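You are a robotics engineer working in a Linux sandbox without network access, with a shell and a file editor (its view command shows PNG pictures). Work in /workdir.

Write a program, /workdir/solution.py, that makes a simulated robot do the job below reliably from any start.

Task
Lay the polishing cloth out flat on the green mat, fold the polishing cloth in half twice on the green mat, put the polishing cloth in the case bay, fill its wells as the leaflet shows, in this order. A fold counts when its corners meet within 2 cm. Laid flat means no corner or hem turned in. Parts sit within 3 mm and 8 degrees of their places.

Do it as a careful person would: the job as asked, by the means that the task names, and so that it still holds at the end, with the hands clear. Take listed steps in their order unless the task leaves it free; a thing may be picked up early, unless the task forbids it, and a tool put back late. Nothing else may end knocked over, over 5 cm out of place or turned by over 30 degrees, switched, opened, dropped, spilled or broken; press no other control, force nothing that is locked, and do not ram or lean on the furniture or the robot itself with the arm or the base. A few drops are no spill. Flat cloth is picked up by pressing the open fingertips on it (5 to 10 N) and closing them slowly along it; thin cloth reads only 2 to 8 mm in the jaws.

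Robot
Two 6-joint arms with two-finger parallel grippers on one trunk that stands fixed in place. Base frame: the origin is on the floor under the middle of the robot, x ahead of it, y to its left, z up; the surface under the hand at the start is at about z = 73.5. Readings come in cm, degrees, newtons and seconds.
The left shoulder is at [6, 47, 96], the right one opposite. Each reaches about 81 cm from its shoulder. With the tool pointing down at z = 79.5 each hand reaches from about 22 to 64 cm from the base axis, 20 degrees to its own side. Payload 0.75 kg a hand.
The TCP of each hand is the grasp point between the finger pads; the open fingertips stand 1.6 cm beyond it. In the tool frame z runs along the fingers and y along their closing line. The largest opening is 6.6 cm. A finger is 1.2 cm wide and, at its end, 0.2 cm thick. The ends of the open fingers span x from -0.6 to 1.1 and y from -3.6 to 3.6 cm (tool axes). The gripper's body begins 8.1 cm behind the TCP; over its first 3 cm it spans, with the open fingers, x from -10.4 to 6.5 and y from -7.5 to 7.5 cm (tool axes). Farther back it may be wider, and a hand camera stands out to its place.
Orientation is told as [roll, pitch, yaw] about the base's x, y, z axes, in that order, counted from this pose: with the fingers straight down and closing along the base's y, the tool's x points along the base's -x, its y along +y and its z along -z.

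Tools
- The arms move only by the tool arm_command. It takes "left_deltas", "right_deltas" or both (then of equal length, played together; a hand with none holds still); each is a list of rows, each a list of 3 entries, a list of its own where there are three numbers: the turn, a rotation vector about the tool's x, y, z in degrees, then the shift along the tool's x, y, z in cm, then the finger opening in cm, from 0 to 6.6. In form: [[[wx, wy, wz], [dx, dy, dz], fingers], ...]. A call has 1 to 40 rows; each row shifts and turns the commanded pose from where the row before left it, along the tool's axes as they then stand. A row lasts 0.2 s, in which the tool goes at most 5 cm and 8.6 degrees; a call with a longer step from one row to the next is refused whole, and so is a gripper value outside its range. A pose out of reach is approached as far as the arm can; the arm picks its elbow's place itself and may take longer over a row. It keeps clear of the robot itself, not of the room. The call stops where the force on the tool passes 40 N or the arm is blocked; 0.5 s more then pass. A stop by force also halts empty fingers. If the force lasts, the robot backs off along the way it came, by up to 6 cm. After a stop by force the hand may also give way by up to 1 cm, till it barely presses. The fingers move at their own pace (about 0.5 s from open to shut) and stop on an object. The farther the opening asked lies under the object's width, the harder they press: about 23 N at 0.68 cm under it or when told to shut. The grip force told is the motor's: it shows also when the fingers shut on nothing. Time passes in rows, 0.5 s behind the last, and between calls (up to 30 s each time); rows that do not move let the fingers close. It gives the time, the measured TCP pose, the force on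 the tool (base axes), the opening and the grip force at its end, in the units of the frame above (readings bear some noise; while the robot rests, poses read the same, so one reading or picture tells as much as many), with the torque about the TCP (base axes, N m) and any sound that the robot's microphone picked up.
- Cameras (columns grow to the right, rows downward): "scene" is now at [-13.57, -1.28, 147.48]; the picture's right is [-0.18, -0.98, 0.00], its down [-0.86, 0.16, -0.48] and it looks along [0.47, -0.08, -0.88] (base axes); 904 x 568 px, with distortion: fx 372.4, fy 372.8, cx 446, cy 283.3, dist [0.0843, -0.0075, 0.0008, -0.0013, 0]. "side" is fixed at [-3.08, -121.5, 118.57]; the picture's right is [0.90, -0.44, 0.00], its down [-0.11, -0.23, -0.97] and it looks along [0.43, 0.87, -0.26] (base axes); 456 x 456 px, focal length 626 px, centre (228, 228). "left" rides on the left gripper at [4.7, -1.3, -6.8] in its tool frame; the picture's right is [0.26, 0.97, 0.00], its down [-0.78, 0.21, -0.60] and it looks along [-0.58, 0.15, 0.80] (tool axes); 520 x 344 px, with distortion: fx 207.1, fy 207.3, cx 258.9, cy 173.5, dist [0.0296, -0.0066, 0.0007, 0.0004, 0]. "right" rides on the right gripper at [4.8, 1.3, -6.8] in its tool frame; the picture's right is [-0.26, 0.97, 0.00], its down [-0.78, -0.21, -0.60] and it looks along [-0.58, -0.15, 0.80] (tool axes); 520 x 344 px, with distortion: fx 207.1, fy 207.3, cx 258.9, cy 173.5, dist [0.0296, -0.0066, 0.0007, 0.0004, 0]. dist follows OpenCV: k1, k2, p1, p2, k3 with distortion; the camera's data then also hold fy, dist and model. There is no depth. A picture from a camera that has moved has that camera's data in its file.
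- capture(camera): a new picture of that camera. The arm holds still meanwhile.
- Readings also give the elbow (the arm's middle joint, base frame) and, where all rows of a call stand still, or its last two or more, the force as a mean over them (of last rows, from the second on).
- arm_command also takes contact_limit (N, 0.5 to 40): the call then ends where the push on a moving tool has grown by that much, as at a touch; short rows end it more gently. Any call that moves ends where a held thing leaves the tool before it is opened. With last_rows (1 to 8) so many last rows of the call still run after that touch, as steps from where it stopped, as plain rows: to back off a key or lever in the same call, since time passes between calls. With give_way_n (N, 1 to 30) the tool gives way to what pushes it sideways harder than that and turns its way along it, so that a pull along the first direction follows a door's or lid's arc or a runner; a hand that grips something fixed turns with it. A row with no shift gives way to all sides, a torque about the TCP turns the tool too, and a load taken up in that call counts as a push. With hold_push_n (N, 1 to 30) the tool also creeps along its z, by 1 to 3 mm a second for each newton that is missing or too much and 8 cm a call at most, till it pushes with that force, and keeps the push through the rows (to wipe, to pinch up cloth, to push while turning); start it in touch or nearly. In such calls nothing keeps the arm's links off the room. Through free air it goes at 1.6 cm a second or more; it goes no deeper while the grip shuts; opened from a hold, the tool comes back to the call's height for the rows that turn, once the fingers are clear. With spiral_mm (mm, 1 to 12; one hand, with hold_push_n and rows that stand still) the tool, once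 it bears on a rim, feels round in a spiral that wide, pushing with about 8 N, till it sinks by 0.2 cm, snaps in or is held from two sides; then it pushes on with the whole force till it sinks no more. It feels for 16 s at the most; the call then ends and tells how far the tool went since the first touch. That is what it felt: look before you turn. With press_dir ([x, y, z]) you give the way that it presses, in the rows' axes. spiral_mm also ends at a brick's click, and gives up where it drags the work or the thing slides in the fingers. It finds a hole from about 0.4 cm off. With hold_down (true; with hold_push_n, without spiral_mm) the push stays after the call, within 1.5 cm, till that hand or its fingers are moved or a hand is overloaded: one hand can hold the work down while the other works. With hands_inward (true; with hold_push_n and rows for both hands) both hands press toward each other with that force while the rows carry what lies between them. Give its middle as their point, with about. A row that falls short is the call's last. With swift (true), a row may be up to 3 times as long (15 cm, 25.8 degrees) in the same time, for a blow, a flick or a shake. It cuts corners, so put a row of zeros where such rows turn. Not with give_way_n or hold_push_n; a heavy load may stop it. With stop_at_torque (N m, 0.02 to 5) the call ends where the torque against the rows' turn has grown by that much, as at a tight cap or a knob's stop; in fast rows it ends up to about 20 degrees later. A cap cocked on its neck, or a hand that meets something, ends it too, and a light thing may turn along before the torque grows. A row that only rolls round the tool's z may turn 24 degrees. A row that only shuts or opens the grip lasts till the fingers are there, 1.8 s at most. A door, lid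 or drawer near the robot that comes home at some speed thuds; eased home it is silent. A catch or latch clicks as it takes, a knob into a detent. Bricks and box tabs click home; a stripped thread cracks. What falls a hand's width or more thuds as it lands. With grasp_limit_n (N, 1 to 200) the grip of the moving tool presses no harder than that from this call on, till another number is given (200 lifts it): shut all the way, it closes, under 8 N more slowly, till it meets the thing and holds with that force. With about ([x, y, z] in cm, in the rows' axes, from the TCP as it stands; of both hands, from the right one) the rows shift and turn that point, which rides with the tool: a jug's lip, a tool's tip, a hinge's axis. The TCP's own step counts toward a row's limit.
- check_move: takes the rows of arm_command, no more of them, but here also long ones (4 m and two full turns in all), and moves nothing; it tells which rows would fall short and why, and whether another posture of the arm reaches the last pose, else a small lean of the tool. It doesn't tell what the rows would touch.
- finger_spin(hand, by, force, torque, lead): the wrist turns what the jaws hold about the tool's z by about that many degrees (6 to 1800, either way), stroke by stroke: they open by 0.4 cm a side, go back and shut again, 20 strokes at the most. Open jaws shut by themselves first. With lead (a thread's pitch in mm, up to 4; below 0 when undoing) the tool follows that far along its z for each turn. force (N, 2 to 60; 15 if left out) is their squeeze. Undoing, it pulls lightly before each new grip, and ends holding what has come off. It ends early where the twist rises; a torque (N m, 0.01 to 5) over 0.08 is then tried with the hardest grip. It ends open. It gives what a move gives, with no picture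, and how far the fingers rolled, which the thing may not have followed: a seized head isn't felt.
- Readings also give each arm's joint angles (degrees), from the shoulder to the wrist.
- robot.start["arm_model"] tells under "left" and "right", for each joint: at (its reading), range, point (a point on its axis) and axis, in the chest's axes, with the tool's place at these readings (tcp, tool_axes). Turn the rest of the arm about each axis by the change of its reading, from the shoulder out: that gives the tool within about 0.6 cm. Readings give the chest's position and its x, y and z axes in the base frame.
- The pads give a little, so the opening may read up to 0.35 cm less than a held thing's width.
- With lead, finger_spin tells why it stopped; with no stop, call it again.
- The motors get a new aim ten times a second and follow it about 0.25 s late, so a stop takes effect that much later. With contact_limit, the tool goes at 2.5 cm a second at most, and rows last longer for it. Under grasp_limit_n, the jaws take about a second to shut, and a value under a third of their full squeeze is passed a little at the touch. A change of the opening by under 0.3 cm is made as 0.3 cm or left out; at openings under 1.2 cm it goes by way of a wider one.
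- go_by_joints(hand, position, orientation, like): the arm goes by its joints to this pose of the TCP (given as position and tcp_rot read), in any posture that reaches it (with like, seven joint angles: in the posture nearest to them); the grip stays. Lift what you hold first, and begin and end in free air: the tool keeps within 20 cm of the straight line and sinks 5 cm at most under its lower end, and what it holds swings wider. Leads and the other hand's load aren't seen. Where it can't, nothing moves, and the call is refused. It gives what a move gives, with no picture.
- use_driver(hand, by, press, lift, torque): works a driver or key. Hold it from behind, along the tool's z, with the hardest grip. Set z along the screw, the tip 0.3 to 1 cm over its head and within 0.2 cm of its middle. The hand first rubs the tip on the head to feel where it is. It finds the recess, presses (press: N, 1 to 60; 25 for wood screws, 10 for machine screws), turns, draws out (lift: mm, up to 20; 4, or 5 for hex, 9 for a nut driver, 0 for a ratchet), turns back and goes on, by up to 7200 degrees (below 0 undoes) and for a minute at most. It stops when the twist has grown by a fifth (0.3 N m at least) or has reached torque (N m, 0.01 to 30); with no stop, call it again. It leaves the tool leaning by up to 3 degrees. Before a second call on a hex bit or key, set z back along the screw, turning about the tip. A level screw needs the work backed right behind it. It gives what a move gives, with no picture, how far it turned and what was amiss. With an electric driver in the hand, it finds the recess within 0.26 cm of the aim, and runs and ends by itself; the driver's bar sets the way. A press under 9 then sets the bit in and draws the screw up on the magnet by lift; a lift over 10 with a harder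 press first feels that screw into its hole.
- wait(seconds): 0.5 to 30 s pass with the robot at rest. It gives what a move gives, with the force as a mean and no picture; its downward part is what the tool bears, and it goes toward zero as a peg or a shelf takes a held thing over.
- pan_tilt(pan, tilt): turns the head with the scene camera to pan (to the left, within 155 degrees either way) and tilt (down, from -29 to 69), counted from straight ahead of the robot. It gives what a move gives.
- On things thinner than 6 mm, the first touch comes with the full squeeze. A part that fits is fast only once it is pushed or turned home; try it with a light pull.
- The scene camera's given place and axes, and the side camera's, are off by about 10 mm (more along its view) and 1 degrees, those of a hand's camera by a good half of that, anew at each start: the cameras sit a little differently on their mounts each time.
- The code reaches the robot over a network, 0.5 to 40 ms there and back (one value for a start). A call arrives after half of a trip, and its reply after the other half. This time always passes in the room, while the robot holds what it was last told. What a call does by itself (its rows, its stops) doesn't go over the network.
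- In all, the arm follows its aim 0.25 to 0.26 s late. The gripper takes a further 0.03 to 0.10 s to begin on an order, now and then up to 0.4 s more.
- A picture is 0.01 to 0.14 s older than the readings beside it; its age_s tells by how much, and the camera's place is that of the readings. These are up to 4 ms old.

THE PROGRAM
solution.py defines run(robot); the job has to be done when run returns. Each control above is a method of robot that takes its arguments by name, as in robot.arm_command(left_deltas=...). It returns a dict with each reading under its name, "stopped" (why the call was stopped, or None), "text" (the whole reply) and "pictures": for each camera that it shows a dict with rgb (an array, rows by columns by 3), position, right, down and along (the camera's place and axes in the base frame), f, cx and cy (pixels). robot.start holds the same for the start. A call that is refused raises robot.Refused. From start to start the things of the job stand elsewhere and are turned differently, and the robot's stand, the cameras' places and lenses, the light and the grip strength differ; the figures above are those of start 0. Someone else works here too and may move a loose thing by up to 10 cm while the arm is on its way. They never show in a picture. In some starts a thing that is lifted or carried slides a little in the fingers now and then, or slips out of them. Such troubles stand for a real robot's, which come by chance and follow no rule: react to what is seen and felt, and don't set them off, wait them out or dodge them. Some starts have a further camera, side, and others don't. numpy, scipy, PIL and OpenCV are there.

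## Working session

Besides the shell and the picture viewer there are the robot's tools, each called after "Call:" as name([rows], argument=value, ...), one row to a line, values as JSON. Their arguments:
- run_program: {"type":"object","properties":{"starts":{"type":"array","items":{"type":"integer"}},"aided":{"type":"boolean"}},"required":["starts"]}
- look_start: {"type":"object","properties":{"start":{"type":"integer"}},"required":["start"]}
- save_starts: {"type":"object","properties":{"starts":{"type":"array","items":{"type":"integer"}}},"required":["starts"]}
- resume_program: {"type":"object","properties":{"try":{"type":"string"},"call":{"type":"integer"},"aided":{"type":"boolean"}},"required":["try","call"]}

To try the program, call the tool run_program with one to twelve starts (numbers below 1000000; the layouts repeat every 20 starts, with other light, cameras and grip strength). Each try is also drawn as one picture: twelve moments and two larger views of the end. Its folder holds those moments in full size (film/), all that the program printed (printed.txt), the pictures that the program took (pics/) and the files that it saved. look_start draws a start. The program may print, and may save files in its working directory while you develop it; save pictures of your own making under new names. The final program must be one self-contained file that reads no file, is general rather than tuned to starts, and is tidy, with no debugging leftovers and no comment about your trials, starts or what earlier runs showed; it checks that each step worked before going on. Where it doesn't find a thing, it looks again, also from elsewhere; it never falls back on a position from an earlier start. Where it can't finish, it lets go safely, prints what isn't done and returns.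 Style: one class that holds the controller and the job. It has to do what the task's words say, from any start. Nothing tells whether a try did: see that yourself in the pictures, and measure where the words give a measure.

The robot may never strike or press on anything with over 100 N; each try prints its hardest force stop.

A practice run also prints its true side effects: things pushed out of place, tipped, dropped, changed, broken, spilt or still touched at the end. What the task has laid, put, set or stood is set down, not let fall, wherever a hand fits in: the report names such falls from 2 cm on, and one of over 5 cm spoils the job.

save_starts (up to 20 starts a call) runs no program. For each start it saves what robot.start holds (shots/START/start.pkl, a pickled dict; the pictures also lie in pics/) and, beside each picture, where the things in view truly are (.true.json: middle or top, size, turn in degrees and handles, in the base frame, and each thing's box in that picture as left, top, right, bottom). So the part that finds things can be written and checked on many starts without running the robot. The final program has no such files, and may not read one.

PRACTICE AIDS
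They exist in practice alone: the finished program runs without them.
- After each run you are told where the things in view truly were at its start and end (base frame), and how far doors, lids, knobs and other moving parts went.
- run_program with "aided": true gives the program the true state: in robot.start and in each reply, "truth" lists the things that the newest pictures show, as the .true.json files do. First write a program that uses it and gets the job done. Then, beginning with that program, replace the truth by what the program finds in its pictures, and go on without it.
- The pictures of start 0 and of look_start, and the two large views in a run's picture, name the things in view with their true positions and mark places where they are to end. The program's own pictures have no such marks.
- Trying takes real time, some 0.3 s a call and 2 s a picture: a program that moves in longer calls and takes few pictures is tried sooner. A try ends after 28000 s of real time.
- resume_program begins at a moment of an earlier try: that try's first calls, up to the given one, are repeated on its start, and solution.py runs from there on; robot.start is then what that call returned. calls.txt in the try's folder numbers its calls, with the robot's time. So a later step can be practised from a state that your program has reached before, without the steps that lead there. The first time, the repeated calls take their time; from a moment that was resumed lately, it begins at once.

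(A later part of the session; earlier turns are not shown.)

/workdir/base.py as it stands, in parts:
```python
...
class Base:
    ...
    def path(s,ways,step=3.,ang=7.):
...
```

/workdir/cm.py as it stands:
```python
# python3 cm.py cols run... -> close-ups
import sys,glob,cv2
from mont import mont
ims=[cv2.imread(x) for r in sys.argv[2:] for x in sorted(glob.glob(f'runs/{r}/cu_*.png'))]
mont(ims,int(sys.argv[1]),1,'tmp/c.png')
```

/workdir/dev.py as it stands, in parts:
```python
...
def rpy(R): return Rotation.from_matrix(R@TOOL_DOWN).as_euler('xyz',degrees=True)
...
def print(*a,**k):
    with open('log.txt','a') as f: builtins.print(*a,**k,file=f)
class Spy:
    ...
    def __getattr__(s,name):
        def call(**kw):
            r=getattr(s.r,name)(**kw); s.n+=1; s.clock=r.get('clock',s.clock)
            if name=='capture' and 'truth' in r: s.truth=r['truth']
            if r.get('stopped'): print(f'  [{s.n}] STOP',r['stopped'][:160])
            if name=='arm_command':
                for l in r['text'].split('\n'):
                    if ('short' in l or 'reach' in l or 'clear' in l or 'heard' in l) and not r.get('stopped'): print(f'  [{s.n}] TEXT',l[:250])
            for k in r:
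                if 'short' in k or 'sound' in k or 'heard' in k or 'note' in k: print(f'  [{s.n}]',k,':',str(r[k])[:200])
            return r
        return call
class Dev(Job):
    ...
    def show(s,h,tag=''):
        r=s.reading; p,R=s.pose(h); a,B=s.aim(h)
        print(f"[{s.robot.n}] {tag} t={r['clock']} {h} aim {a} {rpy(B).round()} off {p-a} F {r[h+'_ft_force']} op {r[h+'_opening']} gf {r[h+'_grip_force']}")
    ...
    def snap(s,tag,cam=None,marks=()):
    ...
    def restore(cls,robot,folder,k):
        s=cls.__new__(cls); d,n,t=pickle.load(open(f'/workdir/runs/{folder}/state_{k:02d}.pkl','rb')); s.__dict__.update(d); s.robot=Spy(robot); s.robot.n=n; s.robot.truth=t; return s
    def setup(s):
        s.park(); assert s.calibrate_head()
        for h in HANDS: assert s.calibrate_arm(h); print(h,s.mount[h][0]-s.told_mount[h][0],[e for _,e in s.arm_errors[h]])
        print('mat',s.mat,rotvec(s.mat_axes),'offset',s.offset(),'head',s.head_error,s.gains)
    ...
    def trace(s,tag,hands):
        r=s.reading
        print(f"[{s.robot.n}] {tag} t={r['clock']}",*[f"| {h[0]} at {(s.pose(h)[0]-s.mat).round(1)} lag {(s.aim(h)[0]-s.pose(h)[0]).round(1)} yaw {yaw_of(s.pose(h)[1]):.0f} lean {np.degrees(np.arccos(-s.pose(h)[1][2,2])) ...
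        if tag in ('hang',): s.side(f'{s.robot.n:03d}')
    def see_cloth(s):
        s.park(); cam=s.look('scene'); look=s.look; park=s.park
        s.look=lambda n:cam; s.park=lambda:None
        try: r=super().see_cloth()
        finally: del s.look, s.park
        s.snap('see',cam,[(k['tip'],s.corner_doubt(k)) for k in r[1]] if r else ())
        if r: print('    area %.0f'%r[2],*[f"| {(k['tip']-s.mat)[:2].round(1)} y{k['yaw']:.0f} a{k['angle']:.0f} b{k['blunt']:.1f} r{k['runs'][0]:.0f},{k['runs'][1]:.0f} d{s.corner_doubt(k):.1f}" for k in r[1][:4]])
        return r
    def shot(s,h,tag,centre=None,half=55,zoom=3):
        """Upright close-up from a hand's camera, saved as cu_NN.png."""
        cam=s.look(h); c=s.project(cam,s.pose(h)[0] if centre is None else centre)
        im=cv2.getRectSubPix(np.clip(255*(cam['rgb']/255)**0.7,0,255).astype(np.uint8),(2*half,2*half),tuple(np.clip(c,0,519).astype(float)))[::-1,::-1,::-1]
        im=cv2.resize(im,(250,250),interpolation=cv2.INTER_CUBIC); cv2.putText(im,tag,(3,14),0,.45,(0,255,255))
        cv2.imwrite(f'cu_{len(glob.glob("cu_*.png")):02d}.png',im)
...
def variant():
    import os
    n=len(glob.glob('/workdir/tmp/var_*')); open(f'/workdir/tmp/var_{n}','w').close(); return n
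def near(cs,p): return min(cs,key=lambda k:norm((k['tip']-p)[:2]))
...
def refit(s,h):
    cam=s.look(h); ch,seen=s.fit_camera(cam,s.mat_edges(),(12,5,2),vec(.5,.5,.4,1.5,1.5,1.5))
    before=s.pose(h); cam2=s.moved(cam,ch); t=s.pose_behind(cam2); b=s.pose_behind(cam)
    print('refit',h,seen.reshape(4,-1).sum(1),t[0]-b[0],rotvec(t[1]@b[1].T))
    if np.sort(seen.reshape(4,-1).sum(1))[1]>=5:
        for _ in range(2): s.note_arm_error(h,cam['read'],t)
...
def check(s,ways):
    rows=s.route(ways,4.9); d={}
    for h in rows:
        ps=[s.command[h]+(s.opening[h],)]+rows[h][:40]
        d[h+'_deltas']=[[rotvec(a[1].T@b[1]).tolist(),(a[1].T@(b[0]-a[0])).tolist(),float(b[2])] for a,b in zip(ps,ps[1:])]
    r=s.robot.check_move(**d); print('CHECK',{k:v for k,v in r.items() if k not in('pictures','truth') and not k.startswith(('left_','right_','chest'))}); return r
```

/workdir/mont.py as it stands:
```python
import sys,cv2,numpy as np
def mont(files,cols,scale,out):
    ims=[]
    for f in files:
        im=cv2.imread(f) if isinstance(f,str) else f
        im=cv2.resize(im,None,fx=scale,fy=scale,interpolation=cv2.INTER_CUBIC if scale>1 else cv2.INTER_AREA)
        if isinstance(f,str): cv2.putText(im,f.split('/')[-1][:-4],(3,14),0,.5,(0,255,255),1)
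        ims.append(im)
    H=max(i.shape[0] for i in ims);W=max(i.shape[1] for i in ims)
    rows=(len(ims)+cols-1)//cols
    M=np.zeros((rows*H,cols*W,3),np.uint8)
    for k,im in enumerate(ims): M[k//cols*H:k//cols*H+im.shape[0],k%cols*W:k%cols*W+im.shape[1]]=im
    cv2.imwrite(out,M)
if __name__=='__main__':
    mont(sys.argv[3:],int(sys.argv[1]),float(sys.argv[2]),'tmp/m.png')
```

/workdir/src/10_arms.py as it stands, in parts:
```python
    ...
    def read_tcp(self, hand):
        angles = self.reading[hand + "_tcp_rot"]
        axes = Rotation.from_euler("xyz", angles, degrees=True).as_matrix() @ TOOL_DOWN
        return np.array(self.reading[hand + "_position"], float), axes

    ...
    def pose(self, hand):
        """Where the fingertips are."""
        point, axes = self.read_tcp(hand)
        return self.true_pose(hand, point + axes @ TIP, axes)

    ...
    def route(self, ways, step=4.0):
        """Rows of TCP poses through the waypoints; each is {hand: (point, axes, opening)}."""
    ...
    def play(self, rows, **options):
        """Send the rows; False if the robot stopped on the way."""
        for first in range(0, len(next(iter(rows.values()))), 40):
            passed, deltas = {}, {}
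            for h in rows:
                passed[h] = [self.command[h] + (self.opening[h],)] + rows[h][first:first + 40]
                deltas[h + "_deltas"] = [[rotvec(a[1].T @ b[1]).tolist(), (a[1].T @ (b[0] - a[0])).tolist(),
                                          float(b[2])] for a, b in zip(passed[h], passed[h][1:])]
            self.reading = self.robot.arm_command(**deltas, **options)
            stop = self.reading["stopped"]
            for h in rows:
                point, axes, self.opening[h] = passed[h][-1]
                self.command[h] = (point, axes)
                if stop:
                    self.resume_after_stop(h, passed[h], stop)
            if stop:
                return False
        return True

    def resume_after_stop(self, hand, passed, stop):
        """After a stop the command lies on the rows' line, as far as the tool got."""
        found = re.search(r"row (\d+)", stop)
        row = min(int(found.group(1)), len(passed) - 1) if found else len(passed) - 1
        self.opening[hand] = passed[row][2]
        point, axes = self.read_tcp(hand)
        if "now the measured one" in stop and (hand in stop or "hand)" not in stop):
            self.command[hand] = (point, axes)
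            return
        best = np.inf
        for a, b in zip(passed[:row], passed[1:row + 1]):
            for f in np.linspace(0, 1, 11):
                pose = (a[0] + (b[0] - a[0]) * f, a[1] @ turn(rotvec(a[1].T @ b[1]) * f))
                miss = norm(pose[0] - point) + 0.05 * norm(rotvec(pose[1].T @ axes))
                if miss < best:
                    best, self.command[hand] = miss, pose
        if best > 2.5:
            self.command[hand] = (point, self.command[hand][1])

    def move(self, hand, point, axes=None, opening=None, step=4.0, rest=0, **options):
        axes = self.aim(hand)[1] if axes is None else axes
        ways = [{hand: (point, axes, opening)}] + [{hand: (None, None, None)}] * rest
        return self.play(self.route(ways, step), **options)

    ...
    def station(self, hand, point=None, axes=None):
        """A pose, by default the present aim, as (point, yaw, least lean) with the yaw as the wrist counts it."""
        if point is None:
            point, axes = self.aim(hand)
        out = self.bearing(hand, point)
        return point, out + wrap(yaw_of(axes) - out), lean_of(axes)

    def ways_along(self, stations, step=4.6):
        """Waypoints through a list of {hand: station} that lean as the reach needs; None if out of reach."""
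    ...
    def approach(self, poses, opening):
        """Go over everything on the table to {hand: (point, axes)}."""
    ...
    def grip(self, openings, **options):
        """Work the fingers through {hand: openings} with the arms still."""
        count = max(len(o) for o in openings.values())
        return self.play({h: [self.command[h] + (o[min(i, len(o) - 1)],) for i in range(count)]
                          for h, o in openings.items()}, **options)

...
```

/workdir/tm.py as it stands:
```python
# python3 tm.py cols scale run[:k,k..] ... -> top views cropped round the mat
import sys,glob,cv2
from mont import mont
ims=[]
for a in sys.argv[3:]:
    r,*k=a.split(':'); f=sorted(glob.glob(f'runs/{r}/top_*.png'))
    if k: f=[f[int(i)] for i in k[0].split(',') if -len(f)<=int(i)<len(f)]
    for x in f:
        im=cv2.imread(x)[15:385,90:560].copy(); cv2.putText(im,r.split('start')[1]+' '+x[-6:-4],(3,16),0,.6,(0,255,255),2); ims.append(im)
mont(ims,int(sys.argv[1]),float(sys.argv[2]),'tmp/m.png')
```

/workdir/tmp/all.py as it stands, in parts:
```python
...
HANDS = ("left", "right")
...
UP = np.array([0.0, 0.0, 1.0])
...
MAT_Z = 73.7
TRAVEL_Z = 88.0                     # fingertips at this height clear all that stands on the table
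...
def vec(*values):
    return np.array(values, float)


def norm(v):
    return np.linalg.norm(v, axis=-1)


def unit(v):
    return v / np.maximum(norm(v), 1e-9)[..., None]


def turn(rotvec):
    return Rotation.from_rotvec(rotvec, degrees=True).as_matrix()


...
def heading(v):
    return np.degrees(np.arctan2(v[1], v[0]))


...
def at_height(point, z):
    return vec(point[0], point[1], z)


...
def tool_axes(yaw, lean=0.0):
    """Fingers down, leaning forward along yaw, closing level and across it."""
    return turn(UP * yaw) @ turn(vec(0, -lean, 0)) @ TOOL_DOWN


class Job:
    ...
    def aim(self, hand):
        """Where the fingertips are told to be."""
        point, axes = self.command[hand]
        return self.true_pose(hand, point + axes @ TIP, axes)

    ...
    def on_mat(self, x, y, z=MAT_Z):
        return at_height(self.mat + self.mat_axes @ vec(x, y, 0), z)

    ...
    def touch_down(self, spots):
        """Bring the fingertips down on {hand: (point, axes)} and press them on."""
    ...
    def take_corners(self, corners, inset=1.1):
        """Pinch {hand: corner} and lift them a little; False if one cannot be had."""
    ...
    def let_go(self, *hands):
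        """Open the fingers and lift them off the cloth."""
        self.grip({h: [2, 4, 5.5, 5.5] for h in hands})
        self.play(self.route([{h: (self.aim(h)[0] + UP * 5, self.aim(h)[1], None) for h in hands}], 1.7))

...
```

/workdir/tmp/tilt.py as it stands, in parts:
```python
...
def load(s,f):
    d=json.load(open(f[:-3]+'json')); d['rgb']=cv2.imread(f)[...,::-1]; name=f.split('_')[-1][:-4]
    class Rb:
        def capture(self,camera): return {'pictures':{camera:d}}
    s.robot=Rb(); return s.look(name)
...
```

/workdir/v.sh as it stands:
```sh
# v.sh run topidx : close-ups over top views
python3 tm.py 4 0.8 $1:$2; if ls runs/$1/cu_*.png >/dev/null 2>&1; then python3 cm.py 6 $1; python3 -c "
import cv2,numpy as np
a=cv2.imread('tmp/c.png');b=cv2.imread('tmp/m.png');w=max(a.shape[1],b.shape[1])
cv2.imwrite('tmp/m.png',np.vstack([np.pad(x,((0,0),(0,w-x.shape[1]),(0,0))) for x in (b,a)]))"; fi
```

View /workdir/tmp/m.png

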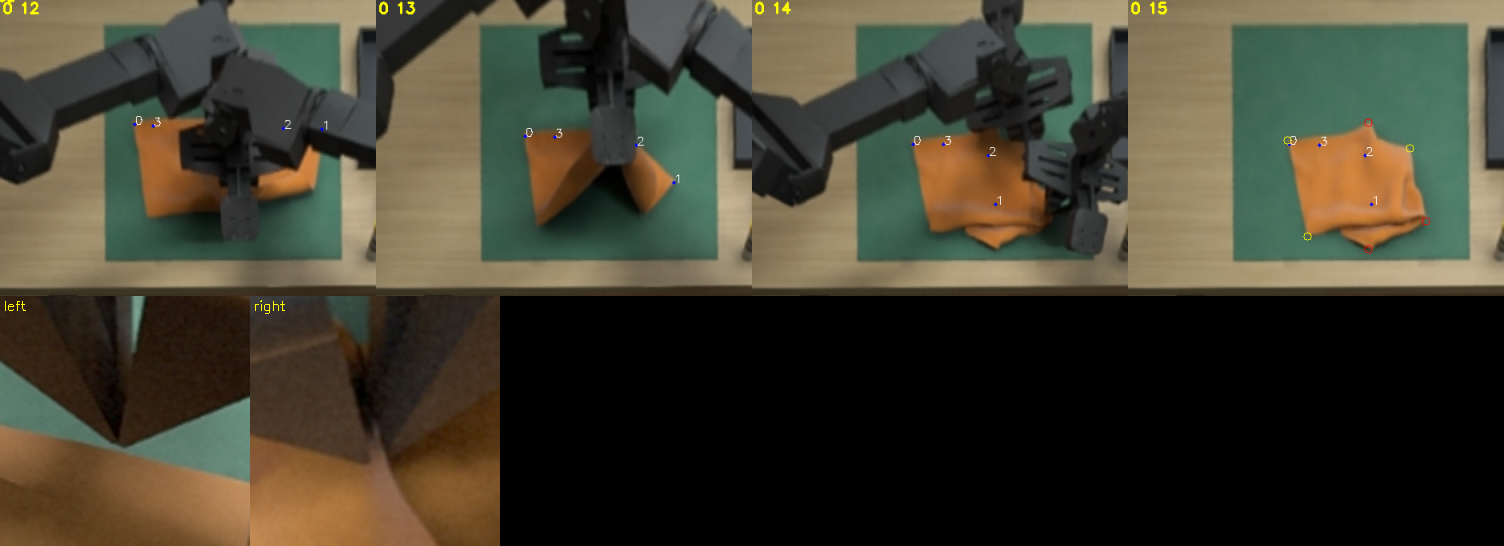

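```bash
cd /workdir; python3 - <<'E'
import pickle,numpy as np
d=pickle.load(open('shots/0/start.pkl','rb'))
m=d['arm_model']['right']
for k in m: print(k,np.round(m[k],1).tolist() if not isinstance(m[k],str) else m[k])
E
cat > solution.py <<'E'
import sys; sys.path.insert(0,'/workdir')
from dev import *
from dev import print
def run(robot):
    s=Dev.restore(robot,'023_start0',10)
    h='right'; p=s.mat+vec(-9.75,-9.6,12.2); R=tool_axes(-177.5,-26)
    start={h:s.station(h)}; end={h:s.station(h,p,R)}; print(start,end)
    st=[start]+[{h:(at_height(q,max(q[2],TRAVEL_Z)),y,l) for h,(q,y,l) in pl.items()} for pl in (start,end)]
    ways=s.ways_along(st)+[{h:(p,R,None)}]
    for w in ways:
        s.play(s.route([w],4.8)); print(w[h][0].round(),rpy(w[h][1]).round(),s.reading['right_joint angles'],(s.aim(h)[0]-s.pose(h)[0]).round(1))
    w={h:(s.mat+vec(-9.75,-1.6,4),R,None)}
    r=check(s,[w]); s.play(s.route([w],2)); print(s.reading['text']); print([k for k in s.reading])
    w={h:(s.mat+vec(15,10,4),R,None)}
    s.play(s.route([w,{h:(s.mat+vec(-9.75,-1.6,10),R,None)}],4)); print(s.reading['text'][:500]); s.show(h)
E
```

```text
at [30.6, 5.4, 0.0, 88.6, -0.0, 87.2, 30.4]
range [[-175.0, 175.0], [-104.0, 70.0], [0.0, 0.0], [2.0, 178.0], [-175.0, 175.0], [-105.0, 126.0], [-175.0, 175.0]]
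point [[6.0, -47.0, -4.8], [6.0, -47.0, 0.0], [6.0, -47.0, 0.0], [13.5, -42.5, 29.3], [30.7, -32.4, 27.9], [39.3, -27.3, 27.2], [39.1, -27.4, 16.7]]
axis [[0.0, 0.0, 1.0], [-0.5, 0.9, 0.0], [0.0, 0.0, 0.0], [-0.5, 0.9, 0.0], [0.9, 0.5, -0.1], [-0.5, 0.9, -0.0], [-0.0, -0.0, -1.0]]Traceback (most recent call last):
  File "<stdin>", line 4, in <module>
    return _wrapfunc(a, 'round', decimals=decimals, out=out)
    return _wrapit(obj, method, *args, **kwds)
    result = getattr(arr, method)(*args, **kwds)
numpy._core._exceptions._UFuncOutputCastingError: Cannot cast ufunc 'multiply' output from dtype('float64') to dtype('bool') with casting rule 'same_kind'
```

Call:
resume_program(try="023_start0", call=154)

```text
start 0: the program ran to its end; ended at 220 s after 16 calls; force stops 0; side effects: none; picture: runs/025_start0/film.png
truly, at the start (base frame, cm): polishing cloth middle [51.6, 38.3, 74.9], its own corners [[55.9, 45.3, 72.0], [48.5, 39.7, 73.6], [42.5, 30.1, 73.6], [62.6, 35.6, 73.6]], 27% lying open; green mat top [51.0, 6.0, 73.7], turned -90.0 degrees; case bay top [56.5, -25.0, 73.9], turned -90.0 degrees; lens spray middle [32.7, -27.9, 77.9], turned 76.0 degrees; dust blower middle [41.3, -27.2, 77.9], turned -83.0 degrees; swab tube middle [33.1, -17.2, 77.3], turned -169.0 degrees; dusting brush middle [42.0, -33.4, 77.1], turned -109.0 degrees; grease pot middle [41.3, -20.6, 75.3], turned 159.0 degrees; colour filter middle [36.6, -38.0, 75.1], turned -121.0 degrees; colour filter middle [49.2, -49.6, 75.1], turned 172.0 degrees; optics care case middle [56.5, -30.0, 74.7], turned -90.0 degrees; narrow copper plate middle [37.0, -49.5, 74.9], turned -90.0 degrees; wide copper plate middle [37.0, -54.5, 74.9], turned -90.0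 degrees; plate rest middle [37.0, -58.5, 74.1], turned 0.0 degrees; wide copper plate middle [37.0, -61.3, 74.9], turned -90.0 degrees; lower cell frame middle [47.0, -60.0, 74.1], turned -90.0 degrees
truly, at the end (base frame, cm): polishing cloth middle [47.7, 4.6, 73.9], its own corners [[54.1, 19.8, 74.1], [55.1, -9.4, 73.8], [55.2, -9.9, 74.5], [53.8, 19.3, 74.8]], 51% lying open; green mat top [51.0, 6.0, 73.7], turned -90.0 degrees; case bay top [56.5, -25.0, 73.9], turned -90.0 degrees; lens spray middle [32.7, -27.9, 77.9], turned 76.0 degrees; dust blower middle [41.3, -27.2, 77.9], turned -83.0 degrees; swab tube middle [33.1, -17.2, 77.3], turned -169.0 degrees; dusting brush middle [42.0, -33.4, 77.1], turned -109.0 degrees; grease pot middle [41.3, -20.6, 75.3], turned 159.0 degrees; colour filter middle [36.6, -38.0, 75.1], turned -121.0 degrees; colour filter middle [49.2, -49.6, 75.1], turned 172.0 degrees; optics care case middle [56.5, -30.0, 74.7], turned -90.0 degrees; leaflet middle [85.7, -16.8, 86.8], turned -86.0 degrees
```

```bash
cd /workdir; cut -c1-330 runs/025_start0/log.txt | grep -v -E '^(left_|chest|head)'
```

```text
{'right': (array([ 24.1 , -46.84, 104.  ]), np.float64(10.00637666564838), np.float64(0.09043275530228721))} {'right': (array([43.58, -3.11, 85.9 ]), np.float64(182.49999999999997), np.float64(25.999999999999996))}
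[ 24. -47. 104.] [-0. -0. 10.] [23.0, -2.4, 0.0, 72.0, -9.4, 122.1, 13.1] [-10.7  -7.4 -12.1]
[ 26. -43. 103.] [-1. -2. 26.] [27.5, -0.9, 0.0, 73.3, -8.9, 116.6, 3.6] [-10.3  -6.7 -11.9]
[ 28. -39. 101.] [-2. -4. 41.] [31.4, 1.9, 0.0, 74.2, -8.2, 110.9, -7.2] [-10.2  -6.1 -11. ]
[ 29. -35. 100.] [-4. -6. 57.] [34.6, 5.3, 0.0, 74.5, -7.7, 105.3, -19.0] [-10.   -5.6 -10. ]
[ 31. -31.  98.] [-6. -7. 73.] [37.4, 9.3, 0.0, 74.4, -7.3, 100.1, -31.5] [-9.6 -5.  -8.8]
[ 33. -27.  97.] [-9. -7. 89.] [39.6, 14.0, 0.0, 72.3, -6.8, 95.5, -44.3] [-9.5 -4.5 -7.8]
[ 35. -23.  95.] [-13.  -6. 105.] [41.5, 18.6, 0.0, 69.9, -6.3, 90.7, -57.7] [-9.4 -4.  -6.9]
[ 36. -19.  94.] [-16.  -4. 120.] [43.1, 24.1, 0.0, 66.0, -5.8, 87.1, -71.4] [-9.2 -3.5 -5.9]
[ 38. -15.  92.] [-19.   0. 135.] [44.8, 30.5, 0.0, 60.4, -5.7, 84.2, -85.2] [-9.  -3.2 -4.9]
[ 40. -11.  91.] [-21.   5. 150.] [46.0, 37.2, 0.0, 53.6, -5.3, 81.9, -99.7] [-8.8 -2.8 -4. ]
[42. -7. 89.] [-21.  11. 165.] [47.0, 45.4, 0.0, 43.9, -5.2, 80.8, -114.3] [-8.8 -2.4 -2.9]
[44. -3. 88.] [-20.  17. 179.] [48.0, 57.6, 0.0, 25.6, -4.6, 84.7, -129.7] [-8.6 -2.1 -1.9]
  [167] TEXT right hand out of reach, approached as far as the arm can: row 2 (row 2: the arm is stretched; short by 0.5 cm and 5.0 degrees)
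[44. -3. 86.] [   0.   26. -177.] [50.1, 64.3, 0.0, 14.0, -10.8, 92.2, -129.9] [-8.3 -2.1 -3.2]
  [168] right hand would fall short : row 1, 2, 3 (row 1: the arm is stretched; short by 3.3 cm and 0.0 degrees; no clear posture reaches the last pose from here; it does with the tool turned by [20.0, -22.0, 5.0] degrees about the base a
CHECK {'stopped': None, 'text': 'right hand would fall short: row 1, 2, 3 (row 1: the arm is stretched; short by 3.3 cm and 0.0 degrees; no clear posture reaches the last pose from here; it does with the tool turned by [20.0, -22.0, 5.0] degrees about the base axes)', 'right hand would fall short': 'row 1, 2, 3 (row 1: the arm i
  [169] TEXT right hand out of reach, approached as far as the arm can: row 1 (row 1: the arm is stretched; short by 1.0 cm and 0.0 degrees)
clock: 219.4
right_position: [48.62, -1.35, 89.92]
right_tcp_rot: [-0.6, 14.4, 178.9]
right_ft_force: [-1.8, -1.4, 2.4]
right_wrist_torque: [-0.05, 0.16, 0.12]
right_opening: 6.58
right_grip_force: 0.2
right_joint angles: [50.4, 64.7, 0.0, 14.1, -10.9, 91.6, -129.8]
right_elbow: [24.89, -24.09, 103.4]
right hand out of reach, approached as far as the arm can: row 1 (row 1: the arm is stretched; short by 1.0 cm and 0.0 degrees)
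right joints allow a turn about the tool's z of: [300.0, -40.0]
['stopped', 'text', 'clock', 'left_position', 'left_tcp_rot', 'left_ft_force', 'left_wrist_torque', 'left_opening', 'left_grip_force', 'left_joint angles', 'left_elbow', 'right_position', 'right_tcp_rot', 'right_ft_force', 'right_wrist_torque', 'right_opening', 'right_grip_force', 'right_joint angles', 'right_elbow', 'right hand
  [170] TEXT right hand out of reach, approached as far as the arm can: row 1 (row 1: the arm is stretched; short by 3.9 cm and 0.0 degrees)
clock: 220.2
right_position: [48.63, -1.32, 89.74]
right_tcp_rot: [-0.5, 14.4, 178.9]
right_ft_force: [-2.1, -3.9, 1.5]
right_wrist_torque: [-0.08, 0.13, 0.1]
right_opening: 6.58
right_grip_force: 0.0
right_joint angles: [
[170]  t=220.2 right aim [43.56  4.93 83.7 ] [   0.   26. -178.] off [ 8.18 -5.57  4.83] F [-2.1, -3.9, 1.5] op 6.58 gf 0.0
```

```bash
cd /workdir; python3 - <<'E'
p='src/10_arms.py'; t=open(p).read()
t=t.replace('''            stop = self.reading["stopped"]
''','''            short = [line for line in self.reading["text"].splitlines() if "short by" in line]
            stop = self.reading["stopped"] or "".join(short)
''')
t=t.replace('''        if best > 2.5:
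            self.command[hand] = (point, self.command[hand][1])''','''        if best > 2.5 or hand + " hand out of reach" in stop:
            self.command[hand] = (point, axes)''')
open(p,'w').write(t)
p='dev.py'; t=open(p).read()
t=t.replace("""if ('short' in l or 'reach' in l or 'clear' in l or 'heard' in l) and not r.get('stopped'):""","""if not l.startswith(('left_','right_','clock','chest','head','left joints allow','right joints allow','truth')) and not r.get('stopped') and l.strip():""")
t=t.replace("""            for k in r:
                if 'short' in k or 'sound' in k or 'heard' in k or 'note' in k: print(f'  [{s.n}]',k,':',str(r[k])[:200])
""","")
t=t.replace("s.robot.truth=t; return s","s.robot.truth=t\n        for h in HANDS:\n            if norm(s.pose(h)[0]-s.aim(h)[0])>3: s.command[h]=s.read_tcp(h)\n        return s")
t=t.replace("print('CHECK',{k:v for k,v in r.items() if k not in('pictures','truth') and not k.startswith(('left_','right_','chest'))})","print('CHECK',r['text'][:400])")
open(p,'w').write(t)
E
cp runs/024_start0/solution.py solution.py; sed -i "s/    o,cs,A=s.see_cloth(); T=/    o,cs,A=s.see_cloth(); s.trace('parked',HANDS); T=/" solution.py
```

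```text
(no output)
```

Call:
resume_program(try="023_start0", call=154, aided=true)

```text
start 0: the program ran to its end; ended at 260 s after 40 calls; force stops 0; side effects: none; picture: runs/026_start0/film.png
truly, at the start (base frame, cm): polishing cloth middle [51.6, 38.3, 74.9], its own corners [[55.9, 45.3, 72.0], [48.5, 39.7, 73.6], [42.5, 30.1, 73.6], [62.6, 35.6, 73.6]], 27% lying open; green mat top [51.0, 6.0, 73.7], turned -90.0 degrees; case bay top [56.5, -25.0, 73.9], turned -90.0 degrees; lens spray middle [32.7, -27.9, 77.9], turned 76.0 degrees; dust blower middle [41.3, -27.2, 77.9], turned -83.0 degrees; swab tube middle [33.1, -17.2, 77.3], turned -169.0 degrees; dusting brush middle [42.0, -33.4, 77.1], turned -109.0 degrees; grease pot middle [41.3, -20.6, 75.3], turned 159.0 degrees; colour filter middle [36.6, -38.0, 75.1], turned -121.0 degrees; colour filter middle [49.2, -49.6, 75.1], turned 172.0 degrees; optics care case middle [56.5, -30.0, 74.7], turned -90.0 degrees; narrow copper plate middle [37.0, -49.5, 74.9], turned -90.0 degrees; wide copper plate middle [37.0, -54.5, 74.9], turned -90.0 degrees; plate rest middle [37.0, -58.5, 74.1], turned 0.0 degrees; wide copper plate middle [37.0, -61.3, 74.9], turned -90.0 degrees; lower cell frame middle [47.0, -60.0, 74.1], turned -90.0 degrees
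truly, at the end (base frame, cm): polishing cloth middle [43.7, 1.9, 75.0], its own corners [[42.4, 12.3, 74.0], [42.5, 2.0, 73.8], [53.1, 7.5, 73.9], [51.9, 7.6, 74.6]], 30% lying open; green mat top [51.0, 6.0, 73.7], turned -90.0 degrees; case bay top [56.5, -25.0, 73.9], turned -90.0 degrees; lens spray middle [32.7, -27.9, 77.9], turned 76.0 degrees; dust blower middle [41.3, -27.2, 77.9], turned -83.0 degrees; swab tube middle [33.1, -17.2, 77.3], turned -169.0 degrees; dusting brush middle [42.0, -33.4, 77.1], turned -109.0 degrees; grease pot middle [41.3, -20.6, 75.3], turned 159.0 degrees; colour filter middle [36.6, -38.0, 75.1], turned -121.0 degrees; colour filter middle [49.2, -49.6, 75.1], turned 172.0 degrees; narrow copper plate middle [37.0, -49.5, 74.9], turned -90.0 degrees; wide copper plate middle [37.0, -54.5, 74.9], turned -90.0 degrees; plate rest middle [37.0, -58.5, 74.1], turned 0.0 degrees; wide copper plate middle [37.0, -61.3, 74.9], turned -90.0 degrees; narrow copper plate middle [37.0, -66.7, 74.9], turned -90.0 degrees; lower cell frame middle [47.0, -60.0, 74.1], turned -90.0 degrees
```

```bash
cd /workdir; tail -n +3 runs/026_start0/log.txt | cut -c1-300; sh v.sh 026_start0 1,2,3,4
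```

```text
[156] parked t=209.2 | l at [-29.1  40.5  30.7] lag [-0.2  0.  -0.4] yaw -10 lean 1 F [4.2, -2.3, 4.3] op 6.56 gf 0.0 | r at [-29.1 -53.3  30.6] lag [-0.1 -0.  -0.3] yaw 9 lean 1 F [4.5, 1.9, 4.7] op 6.58 gf 0.0
{'left': (array([ 2.7 , -1.05,  0.2 ]), array([  0. , -26. ,   2.5])), 'right': (array([-9.75, -1.6 ,  0.2 ]), array([   0. ,   26. , -177.5]))}
CHECK every row is in reach
[169] pressed t=228.2 | l at [ 3.1 -1.4  0.3] lag [-1.3 -0.8 -1.4] yaw 3 lean 27 F [-12.8, 12.7, 10.7] op 5.18 gf 0.2 | r at [-9.5 -1.2  0.8] lag [-1.4  0.1 -1.7] yaw -178 lean 27 F [-9.4, -15.1, 12.9] op 5.1 gf 0.1
[170] closed t=234.0 | l at [ 3.2 -1.7  0.3] lag [-1.5 -0.5 -1.4] yaw 2 lean 28 F [0.1, -2.1, 7.5] op 0.35 gf 5.9 | r at [-9.6 -0.7  0.7] lag [-1.4 -0.4 -1.7] yaw -178 lean 27 F [2.2, 5.2, 7.9] op 0.42 gf 23.5
[172] pinch t=236.3 | l at [ 2.8 -0.3  0.8] lag [-0.1 -0.8  1.4] yaw 2 lean 26 F [0.5, -1.7, -5.8] op 0.29 gf 4.5 | r at [-9.1 -2.1  1. ] lag [-0.7  0.6  1.2] yaw -178 lean 26 F [4.4, 11.3, -6.1] op 0.38 gf 23.0
[176] SNAP 12 pinched t=236.3 [[1.6, 13.8, 0.4], [3.7, -15.5, 0.3], [7.4, -11.2, 0.6], [3.1, 10.6, 1.2]] top 76.2 open 0.48
gap 12.005478513105617 span 12.600619910016261
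[185] SNAP 13 hung t=243.7 [[-3.4, 5.7, 0.9], [-1.9, -8.5, 0.3], [6.6, -1.3, 3.8], [5.6, -0.9, 4.3]] top 91.6 open 0.17
True
[188] laid t=249.7 | l at [  1.8 -10.1   1.6] lag [-1.1 -0.9 -0.4] yaw 3 lean 30 F [-10.9, 11.1, 4.3] op 0.29 gf 4.3 | r at [-11.  -11.9   0.9] lag [-0.9  0.3  0.3] yaw -178 lean 24 F [6.6, 9.5, -5.9] op 0.4 gf 22.6
[189] SNAP 14 laid t=249.7 [[-8.6, 6.2, 0.5], [-8.4, -4.0, 0.1], [2.0, 1.7, 0.2], [0.8, 1.7, 1.0]] top 79.4 open 0.28
[194] SNAP 15 see t=260.4 [[-8.6, 6.3, 0.3], [-8.5, -4.0, 0.1], [2.1, 1.5, 0.2], [0.9, 1.6, 0.9]] top 78.0 open 0.3
    area 264 | [  3.3 -12.7] y142 a88 b0.1 r12,14 d0.0 | [-8.5  6.3] y-109 a94 b0.3 r7,4 d1.0 | [-11.8 -12.6] y45 a108 b0.5 r9,19 d1.3 | [2.7 1.9] y-134 a82 b0.7 r6,14 d1.3
spread 11.942361575500886
```

View /workdir/tmp/m.png

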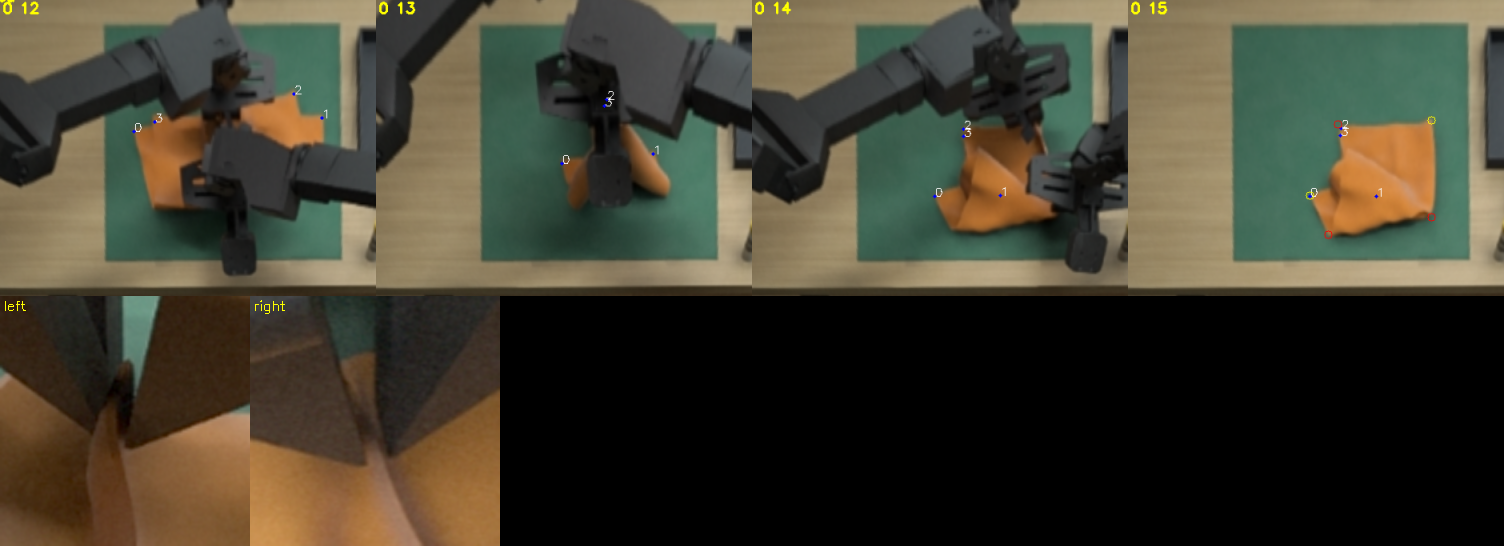

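```bash
cd /workdir; cat >> dev.py <<'E'
def edge_spot(s,h,edge,inward,yaw,lean,opening,tilt,gap=0.8):
    """Pose with the outer finger gap outside the edge and lower than the inner one."""
    R=turn(np.cross(inward,UP)*tilt)@tool_axes(yaw,lean)
    p=at_height(edge+inward*(opening/2-gap),MAT_Z+opening/2*np.sin(np.radians(tilt))+0.49*np.sin(np.radians(abs(lean))))
    return p,R
def plough(s,spots,inwards,opening,push,tilt):
    s.approach({h:(p+UP*4,R) for h,(p,R) in spots.items()},opening)
    s.touch_down(spots); s.trace('pressed',spots)
    a={h:s.aim(h) for h in spots}; n=6
    ways=[{h:(a[h][0]+inwards[h]*push*f-UP*opening/2*f*np.sin(np.radians(tilt)),a[h][1],opening*(1-f)) for h in spots} for f in np.repeat(np.arange(1,n+1)/n,2)]
    s.play(s.route(ways[:8],1))
    for h in spots: s.shot(h,f'{h} 2/3')
    s.play(s.route(ways[8:],1)); s.grip({h:[0,0] for h in spots}); s.trace('closed',spots)
    s.play(s.route([{h:(s.pose(h)[0]+UP*2.5,a[h][1],0) for h in spots}],0.8)); s.grip({h:[0] for h in spots}); s.trace('pinch',spots)
E
cat > solution.py <<'E'
import sys; sys.path.insert(0,'/workdir')
from dev import *
from dev import print
def run(robot):
    s=Dev.restore(robot,'023_start0',10)
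    o,cs,A=s.see_cloth(); T=lambda x,y:near(cs,s.on_mat(x,y))['tip']
    a,b=T(5,15),T(5,-15); inward=np.cross(UP,unit(a-b)); h='left'
    for f,lean,op,tilt,push in ((0.2,8,4.4,4,2.2),(0.55,30,4.4,4,2.2)):
        e=a+(b-a)*f
        plough(s,{h:edge_spot(s,h,e,inward,heading(b-a),lean,op,tilt)},{h:inward},op,push,tilt)
        s.shot(h,'up'); p,R=s.aim(h)
        s.move(h,p+UP*4,R,step=1); s.shot(h,'up 6',half=110); s.snap('up')
        s.move(h,at_height(e+inward*0.5,MAT_Z+1.2),R,step=1); s.let_go(h); s.shot(h,'let go',e,70)
        s.see_cloth()
E
```

```text
(no output)
```

Call:
resume_program(try="023_start0", call=154, aided=true)

```text
start 0: the program ran to its end; ended at 266 s after 51 calls; force stops 1, the hardest at 40 N; side effects: none; picture: runs/027_start0/film.png
truly, at the start (base frame, cm): polishing cloth middle [51.6, 38.3, 74.9], its own corners [[55.9, 45.3, 72.0], [48.5, 39.7, 73.6], [42.5, 30.1, 73.6], [62.6, 35.6, 73.6]], 27% lying open; green mat top [51.0, 6.0, 73.7], turned -90.0 degrees; case bay top [56.5, -25.0, 73.9], turned -90.0 degrees; lens spray middle [32.7, -27.9, 77.9], turned 76.0 degrees; dust blower middle [41.3, -27.2, 77.9], turned -83.0 degrees; swab tube middle [33.1, -17.2, 77.3], turned -169.0 degrees; dusting brush middle [42.0, -33.4, 77.1], turned -109.0 degrees; grease pot middle [41.3, -20.6, 75.3], turned 159.0 degrees; colour filter middle [36.6, -38.0, 75.1], turned -121.0 degrees; colour filter middle [49.2, -49.6, 75.1], turned 172.0 degrees; optics care case middle [56.5, -30.0, 74.7], turned -90.0 degrees; narrow copper plate middle [37.0, -49.5, 74.9], turned -90.0 degrees; wide copper plate middle [37.0, -54.5, 74.9], turned -90.0 degrees; plate rest middle [37.0, -58.5, 74.1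], turned 0.0 degrees; wide copper plate middle [37.0, -61.3, 74.9], turned -90.0 degrees; lower cell frame middle [47.0, -60.0, 74.1], turned -90.0 degrees
truly, at the end (base frame, cm): polishing cloth middle [48.9, 4.9, 74.0], its own corners [[54.1, 19.9, 73.8], [55.2, -9.4, 73.8], [57.8, -8.8, 74.2], [56.3, 19.7, 74.1]], 52% lying open; green mat top [51.0, 6.0, 73.7], turned -90.0 degrees; case bay top [56.5, -25.0, 73.9], turned -90.0 degrees; lens spray middle [32.7, -27.9, 77.9], turned 76.0 degrees; dust blower middle [41.3, -27.2, 77.9], turned -83.0 degrees; swab tube middle [33.1, -17.2, 77.3], turned -169.0 degrees; dusting brush middle [42.0, -33.4, 77.1], turned -109.0 degrees; grease pot middle [41.3, -20.6, 75.3], turned 159.0 degrees; colour filter middle [36.6, -38.0, 75.1], turned -121.0 degrees; colour filter middle [49.2, -49.6, 75.1], turned 172.0 degrees; narrow copper plate middle [37.0, -49.5, 74.9], turned -90.0 degrees; wide copper plate middle [37.0, -54.5, 74.9], turned -90.0 degrees; plate rest middle [37.0, -58.5, 74.1], turned 0.0 degrees; wide copper plate middle [37.0, -61.3, 74.9], turned -90.0 degrees; narrow copper plate middle [37.0, -66.7, 74.9], turned -90.0 degrees; lower cell frame middle [47.0, -60.0, 74.1], turned -90.0 degrees
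```

```bash
cd /workdir; grep -v area runs/027_start0/log.txt | cut -c1-200; sed -i 's/cm.py 6/cm.py ${3:-6}/' v.sh; sh v.sh 027_start0 1,2,3,4 8
```

```text
[156] SNAP 11 see t=209.2 [[3.1, 13.8, 0.4], [4.1, -15.4, 0.1], [4.2, -15.9, 0.8], [2.8, 13.3, 1.1]] top 74.8 open 0.51
[165] pressed t=219.7 | l at [3.1 7.8 0.5] lag [-1.1 -0.5 -1.4] yaw -89 lean 9 F [-14.4, 10.2, 10.8] op 4.29 gf 0.1
[169] closed t=224.2 | l at [2.2 8.  0.5] lag [-2.3 -0.7 -1.6] yaw -88 lean 10 F [15.2, -8.0, 6.4] op 0.78 gf 6.4
[171] pinch t=226.6 | l at [2.7 8.2 3.5] lag [-0.4 -0.2 -0.5] yaw -89 lean 9 F [-16.6, 9.0, 2.5] op 0.13 gf 23.1
[175] SNAP 12 up t=228.0 [[3.1, 13.8, 0.6], [4.2, -15.4, 0.2], [5.9, -14.6, 0.7], [1.8, 13.8, 5.7]] top 79.7 open 0.5
[181] SNAP 13 see t=236.8 [[3.1, 13.9, 0.1], [4.2, -15.4, 0.1], [6.5, -15.1, 0.6], [5.1, 13.9, 0.3]] top 75.2 open 0.53
[189] pressed t=247.1 | l at [ 3.6 -3.   1.3] lag [-1.6 -0.4 -2.3] yaw -88 lean 31 F [-17.0, 12.6, 16.1] op 4.24 gf 0.0
[193] closed t=251.6 | l at [ 3.  -2.5  1.3] lag [-3.1 -0.9 -2.4] yaw -87 lean 32 F [16.3, -8.4, 7.7] op 0.0 gf 14.8
[195] pinch t=254.4 | l at [ 3.5 -2.1  4. ] lag [-0.5 -0.4 -0.2] yaw -89 lean 30 F [-19.8, 10.3, 2.3] op 0.0 gf 14.4
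[199] SNAP 14 up t=255.8 [[3.1, 13.9, 0.1], [4.2, -15.4, 0.1], [6.8, -14.8, 0.5], [5.3, 13.7, 0.4]] top 75.2 open 0.52
  [200] STOP stopped in row 7 (left hand): the force on the tool passed its limit at 40 N (the readings are from after the stop); the commanded pose is now the measured one
  [201] TEXT stops so far: 1, the hardest at 40 N
  [202] TEXT stops so far: 1, the hardest at 40 N
  [204] TEXT stops so far: 1, the hardest at 40 N
[205] SNAP 15 see t=265.5 [[3.1, 13.9, 0.1], [4.2, -15.4, 0.1], [6.8, -14.8, 0.5], [5.3, 13.7, 0.4]] top 75.2 open 0.52
```

View /workdir/tmp/m.png

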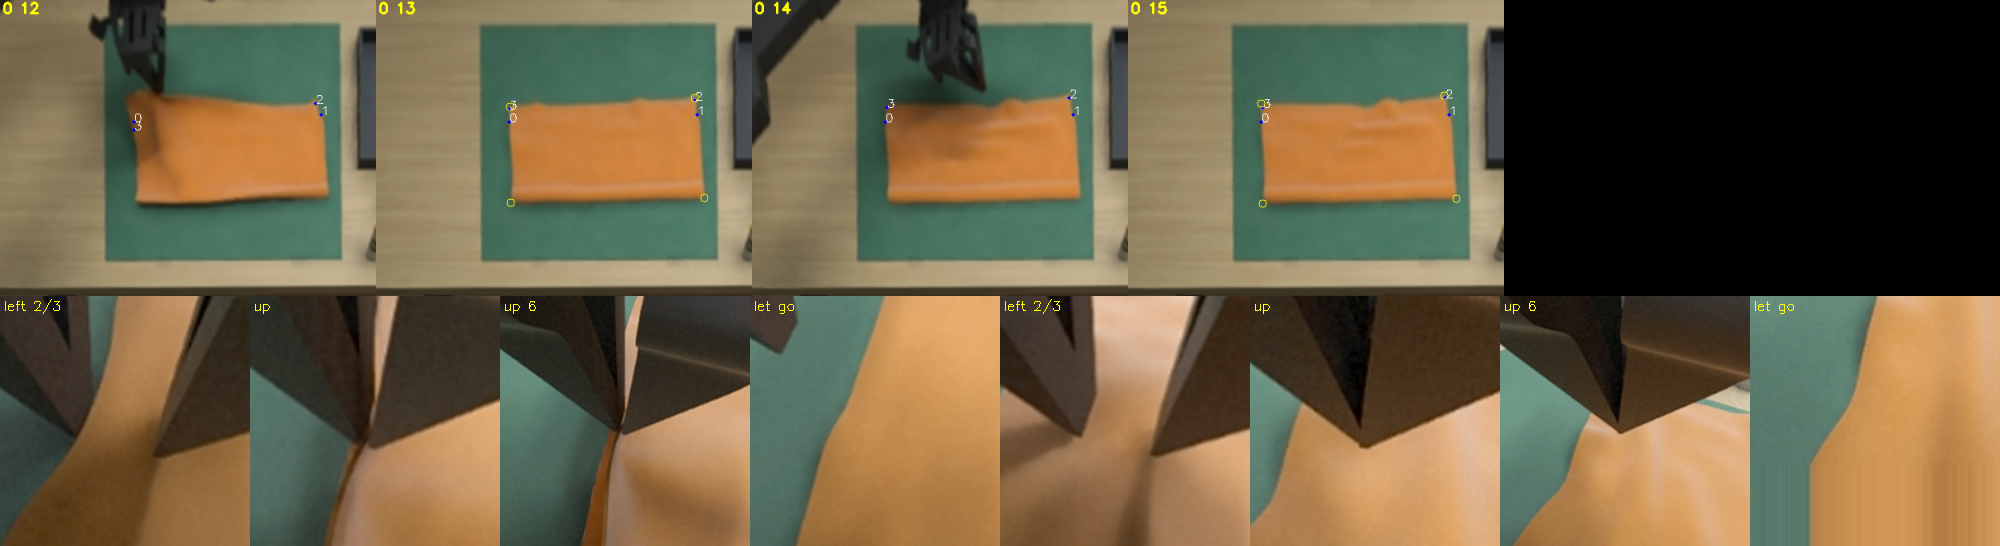

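```bash
cd /workdir; sed -i "s/'right joints allow','truth'/'right joints allow','truth','stops so far'/" dev.py; cat > solution.py <<'E'
import sys; sys.path.insert(0,'/workdir')
from dev import *
from dev import print
def run(robot):
    s=Dev.restore(robot,'023_start0',10); v=variant()
    o,cs,A=s.see_cloth(); T=lambda x,y:near(cs,s.on_mat(x,y)); h='left'
    a,b=T(5,15)['tip']-vec(.6,0,0),T(5,-15)['tip']-vec(.5,0,0); inward=np.cross(UP,unit(a-b))
    if v==0:
        s.take_corners({h:T(5,15)},2.0); s.shot(h,'up'); p,R=s.aim(h)
        s.move(h,p+UP*4+vec(-1,-1,0),R,step=1); s.shot(h,'up 6',half=110); s.snap('up')
        s.move(h,at_height(p,MAT_Z+1),R,step=1); s.let_go(h); s.shot(h,'let go',p,70)
        s.see_cloth()
    else:
        e=a+(b-a)*0.3; op=5.5; tilt=10
        p,R=edge_spot(s,h,e,inward,heading(b-a),14,op,tilt,1.2)
        s.approach({h:(p+UP*14,R)},op); refit(s,h)
        s.approach({h:(p+UP*4,R)},op); s.touch_down({h:(p,R)}); s.trace('pressed',[h]); s.shot(h,'pressed',half=90)
        q=s.aim(h)[0]
        for d in (2.5,4,5.5):
            s.move(h,q+inward*d+UP*0.3,s.aim(h)[1],step=0.5); s.trace('pushed',[h]); s.shot(h,f'push {d}',half=90)
        q,R=s.aim(h); outer=q-inward*op/2-UP*op/2*np.sin(np.radians(tilt))
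        s.play(s.route([{h:(outer+(q-outer)*(1-f)+UP*0.3,R,op*(1-f))} for f in np.linspace(0.1,1,10)],1)); s.grip({h:[0,0]}); s.trace('closed',[h])
        s.move(h,s.pose(h)[0]+UP*3,R,0,step=1,rest=2); s.trace('up',[h]); s.shot(h,'up',half=90)
        p,R=s.aim(h); s.move(h,p+UP*5,R,step=1); s.snap('up')
        s.move(h,at_height(e+inward*1,MAT_Z+1.2),R,step=1); s.let_go(h); s.shot(h,'let go',e,70)
        s.see_cloth()
E
rm -f tmp/var_*
```

```text
(no output)
```

Call:
resume_program(try="023_start0", call=154, aided=true)

```text
start 0: the program ran to its end; ended at 238 s after 25 calls; force stops 0; side effects: none; picture: runs/028_start0/film.png
truly, at the start (base frame, cm): polishing cloth middle [51.6, 38.3, 74.9], its own corners [[55.9, 45.3, 72.0], [48.5, 39.7, 73.6], [42.5, 30.1, 73.6], [62.6, 35.6, 73.6]], 27% lying open; green mat top [51.0, 6.0, 73.7], turned -90.0 degrees; case bay top [56.5, -25.0, 73.9], turned -90.0 degrees; lens spray middle [32.7, -27.9, 77.9], turned 76.0 degrees; dust blower middle [41.3, -27.2, 77.9], turned -83.0 degrees; swab tube middle [33.1, -17.2, 77.3], turned -169.0 degrees; dusting brush middle [42.0, -33.4, 77.1], turned -109.0 degrees; grease pot middle [41.3, -20.6, 75.3], turned 159.0 degrees; colour filter middle [36.6, -38.0, 75.1], turned -121.0 degrees; colour filter middle [49.2, -49.6, 75.1], turned 172.0 degrees; optics care case middle [56.5, -30.0, 74.7], turned -90.0 degrees; narrow copper plate middle [37.0, -49.5, 74.9], turned -90.0 degrees; wide copper plate middle [37.0, -54.5, 74.9], turned -90.0 degrees; plate rest middle [37.0, -58.5, 74.1], turned 0.0 degrees; wide copper plate middle [37.0, -61.3, 74.9], turned -90.0 degrees; lower cell frame middle [47.0, -60.0, 74.1],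 turned -90.0 degrees
truly, at the end (base frame, cm): polishing cloth middle [48.4, 5.6, 74.2], its own corners [[53.3, 20.8, 74.6], [55.6, -8.3, 73.9], [56.7, -7.6, 74.3], [53.6, 20.8, 75.4]], 46% lying open; green mat top [51.0, 6.0, 73.7], turned -90.0 degrees; case bay top [56.5, -25.0, 73.9], turned -90.0 degrees; lens spray middle [32.7, -27.9, 77.9], turned 76.0 degrees; dust blower middle [41.3, -27.2, 77.9], turned -83.0 degrees; swab tube middle [33.1, -17.2, 77.3], turned -169.0 degrees; dusting brush middle [42.0, -33.4, 77.1], turned -109.0 degrees; grease pot middle [41.3, -20.6, 75.3], turned 159.0 degrees; colour filter middle [36.6, -38.0, 75.1], turned -121.0 degrees; colour filter middle [49.2, -49.6, 75.1], turned 172.0 degrees; narrow copper plate middle [37.0, -49.5, 74.9], turned -90.0 degrees; wide copper plate middle [37.0, -54.5, 74.9], turned -90.0 degrees; plate rest middle [37.0, -58.5, 74.1], turned 0.0 degrees; wide copper plate middle [37.0, -61.3, 74.9], turned -90.0 degrees; narrow copper plate middle [37.0, -66.7, 74.9], turned -90.0 degrees; lower cell frame middle [47.0, -60.0, 74.1], turned -90.0 degrees
```

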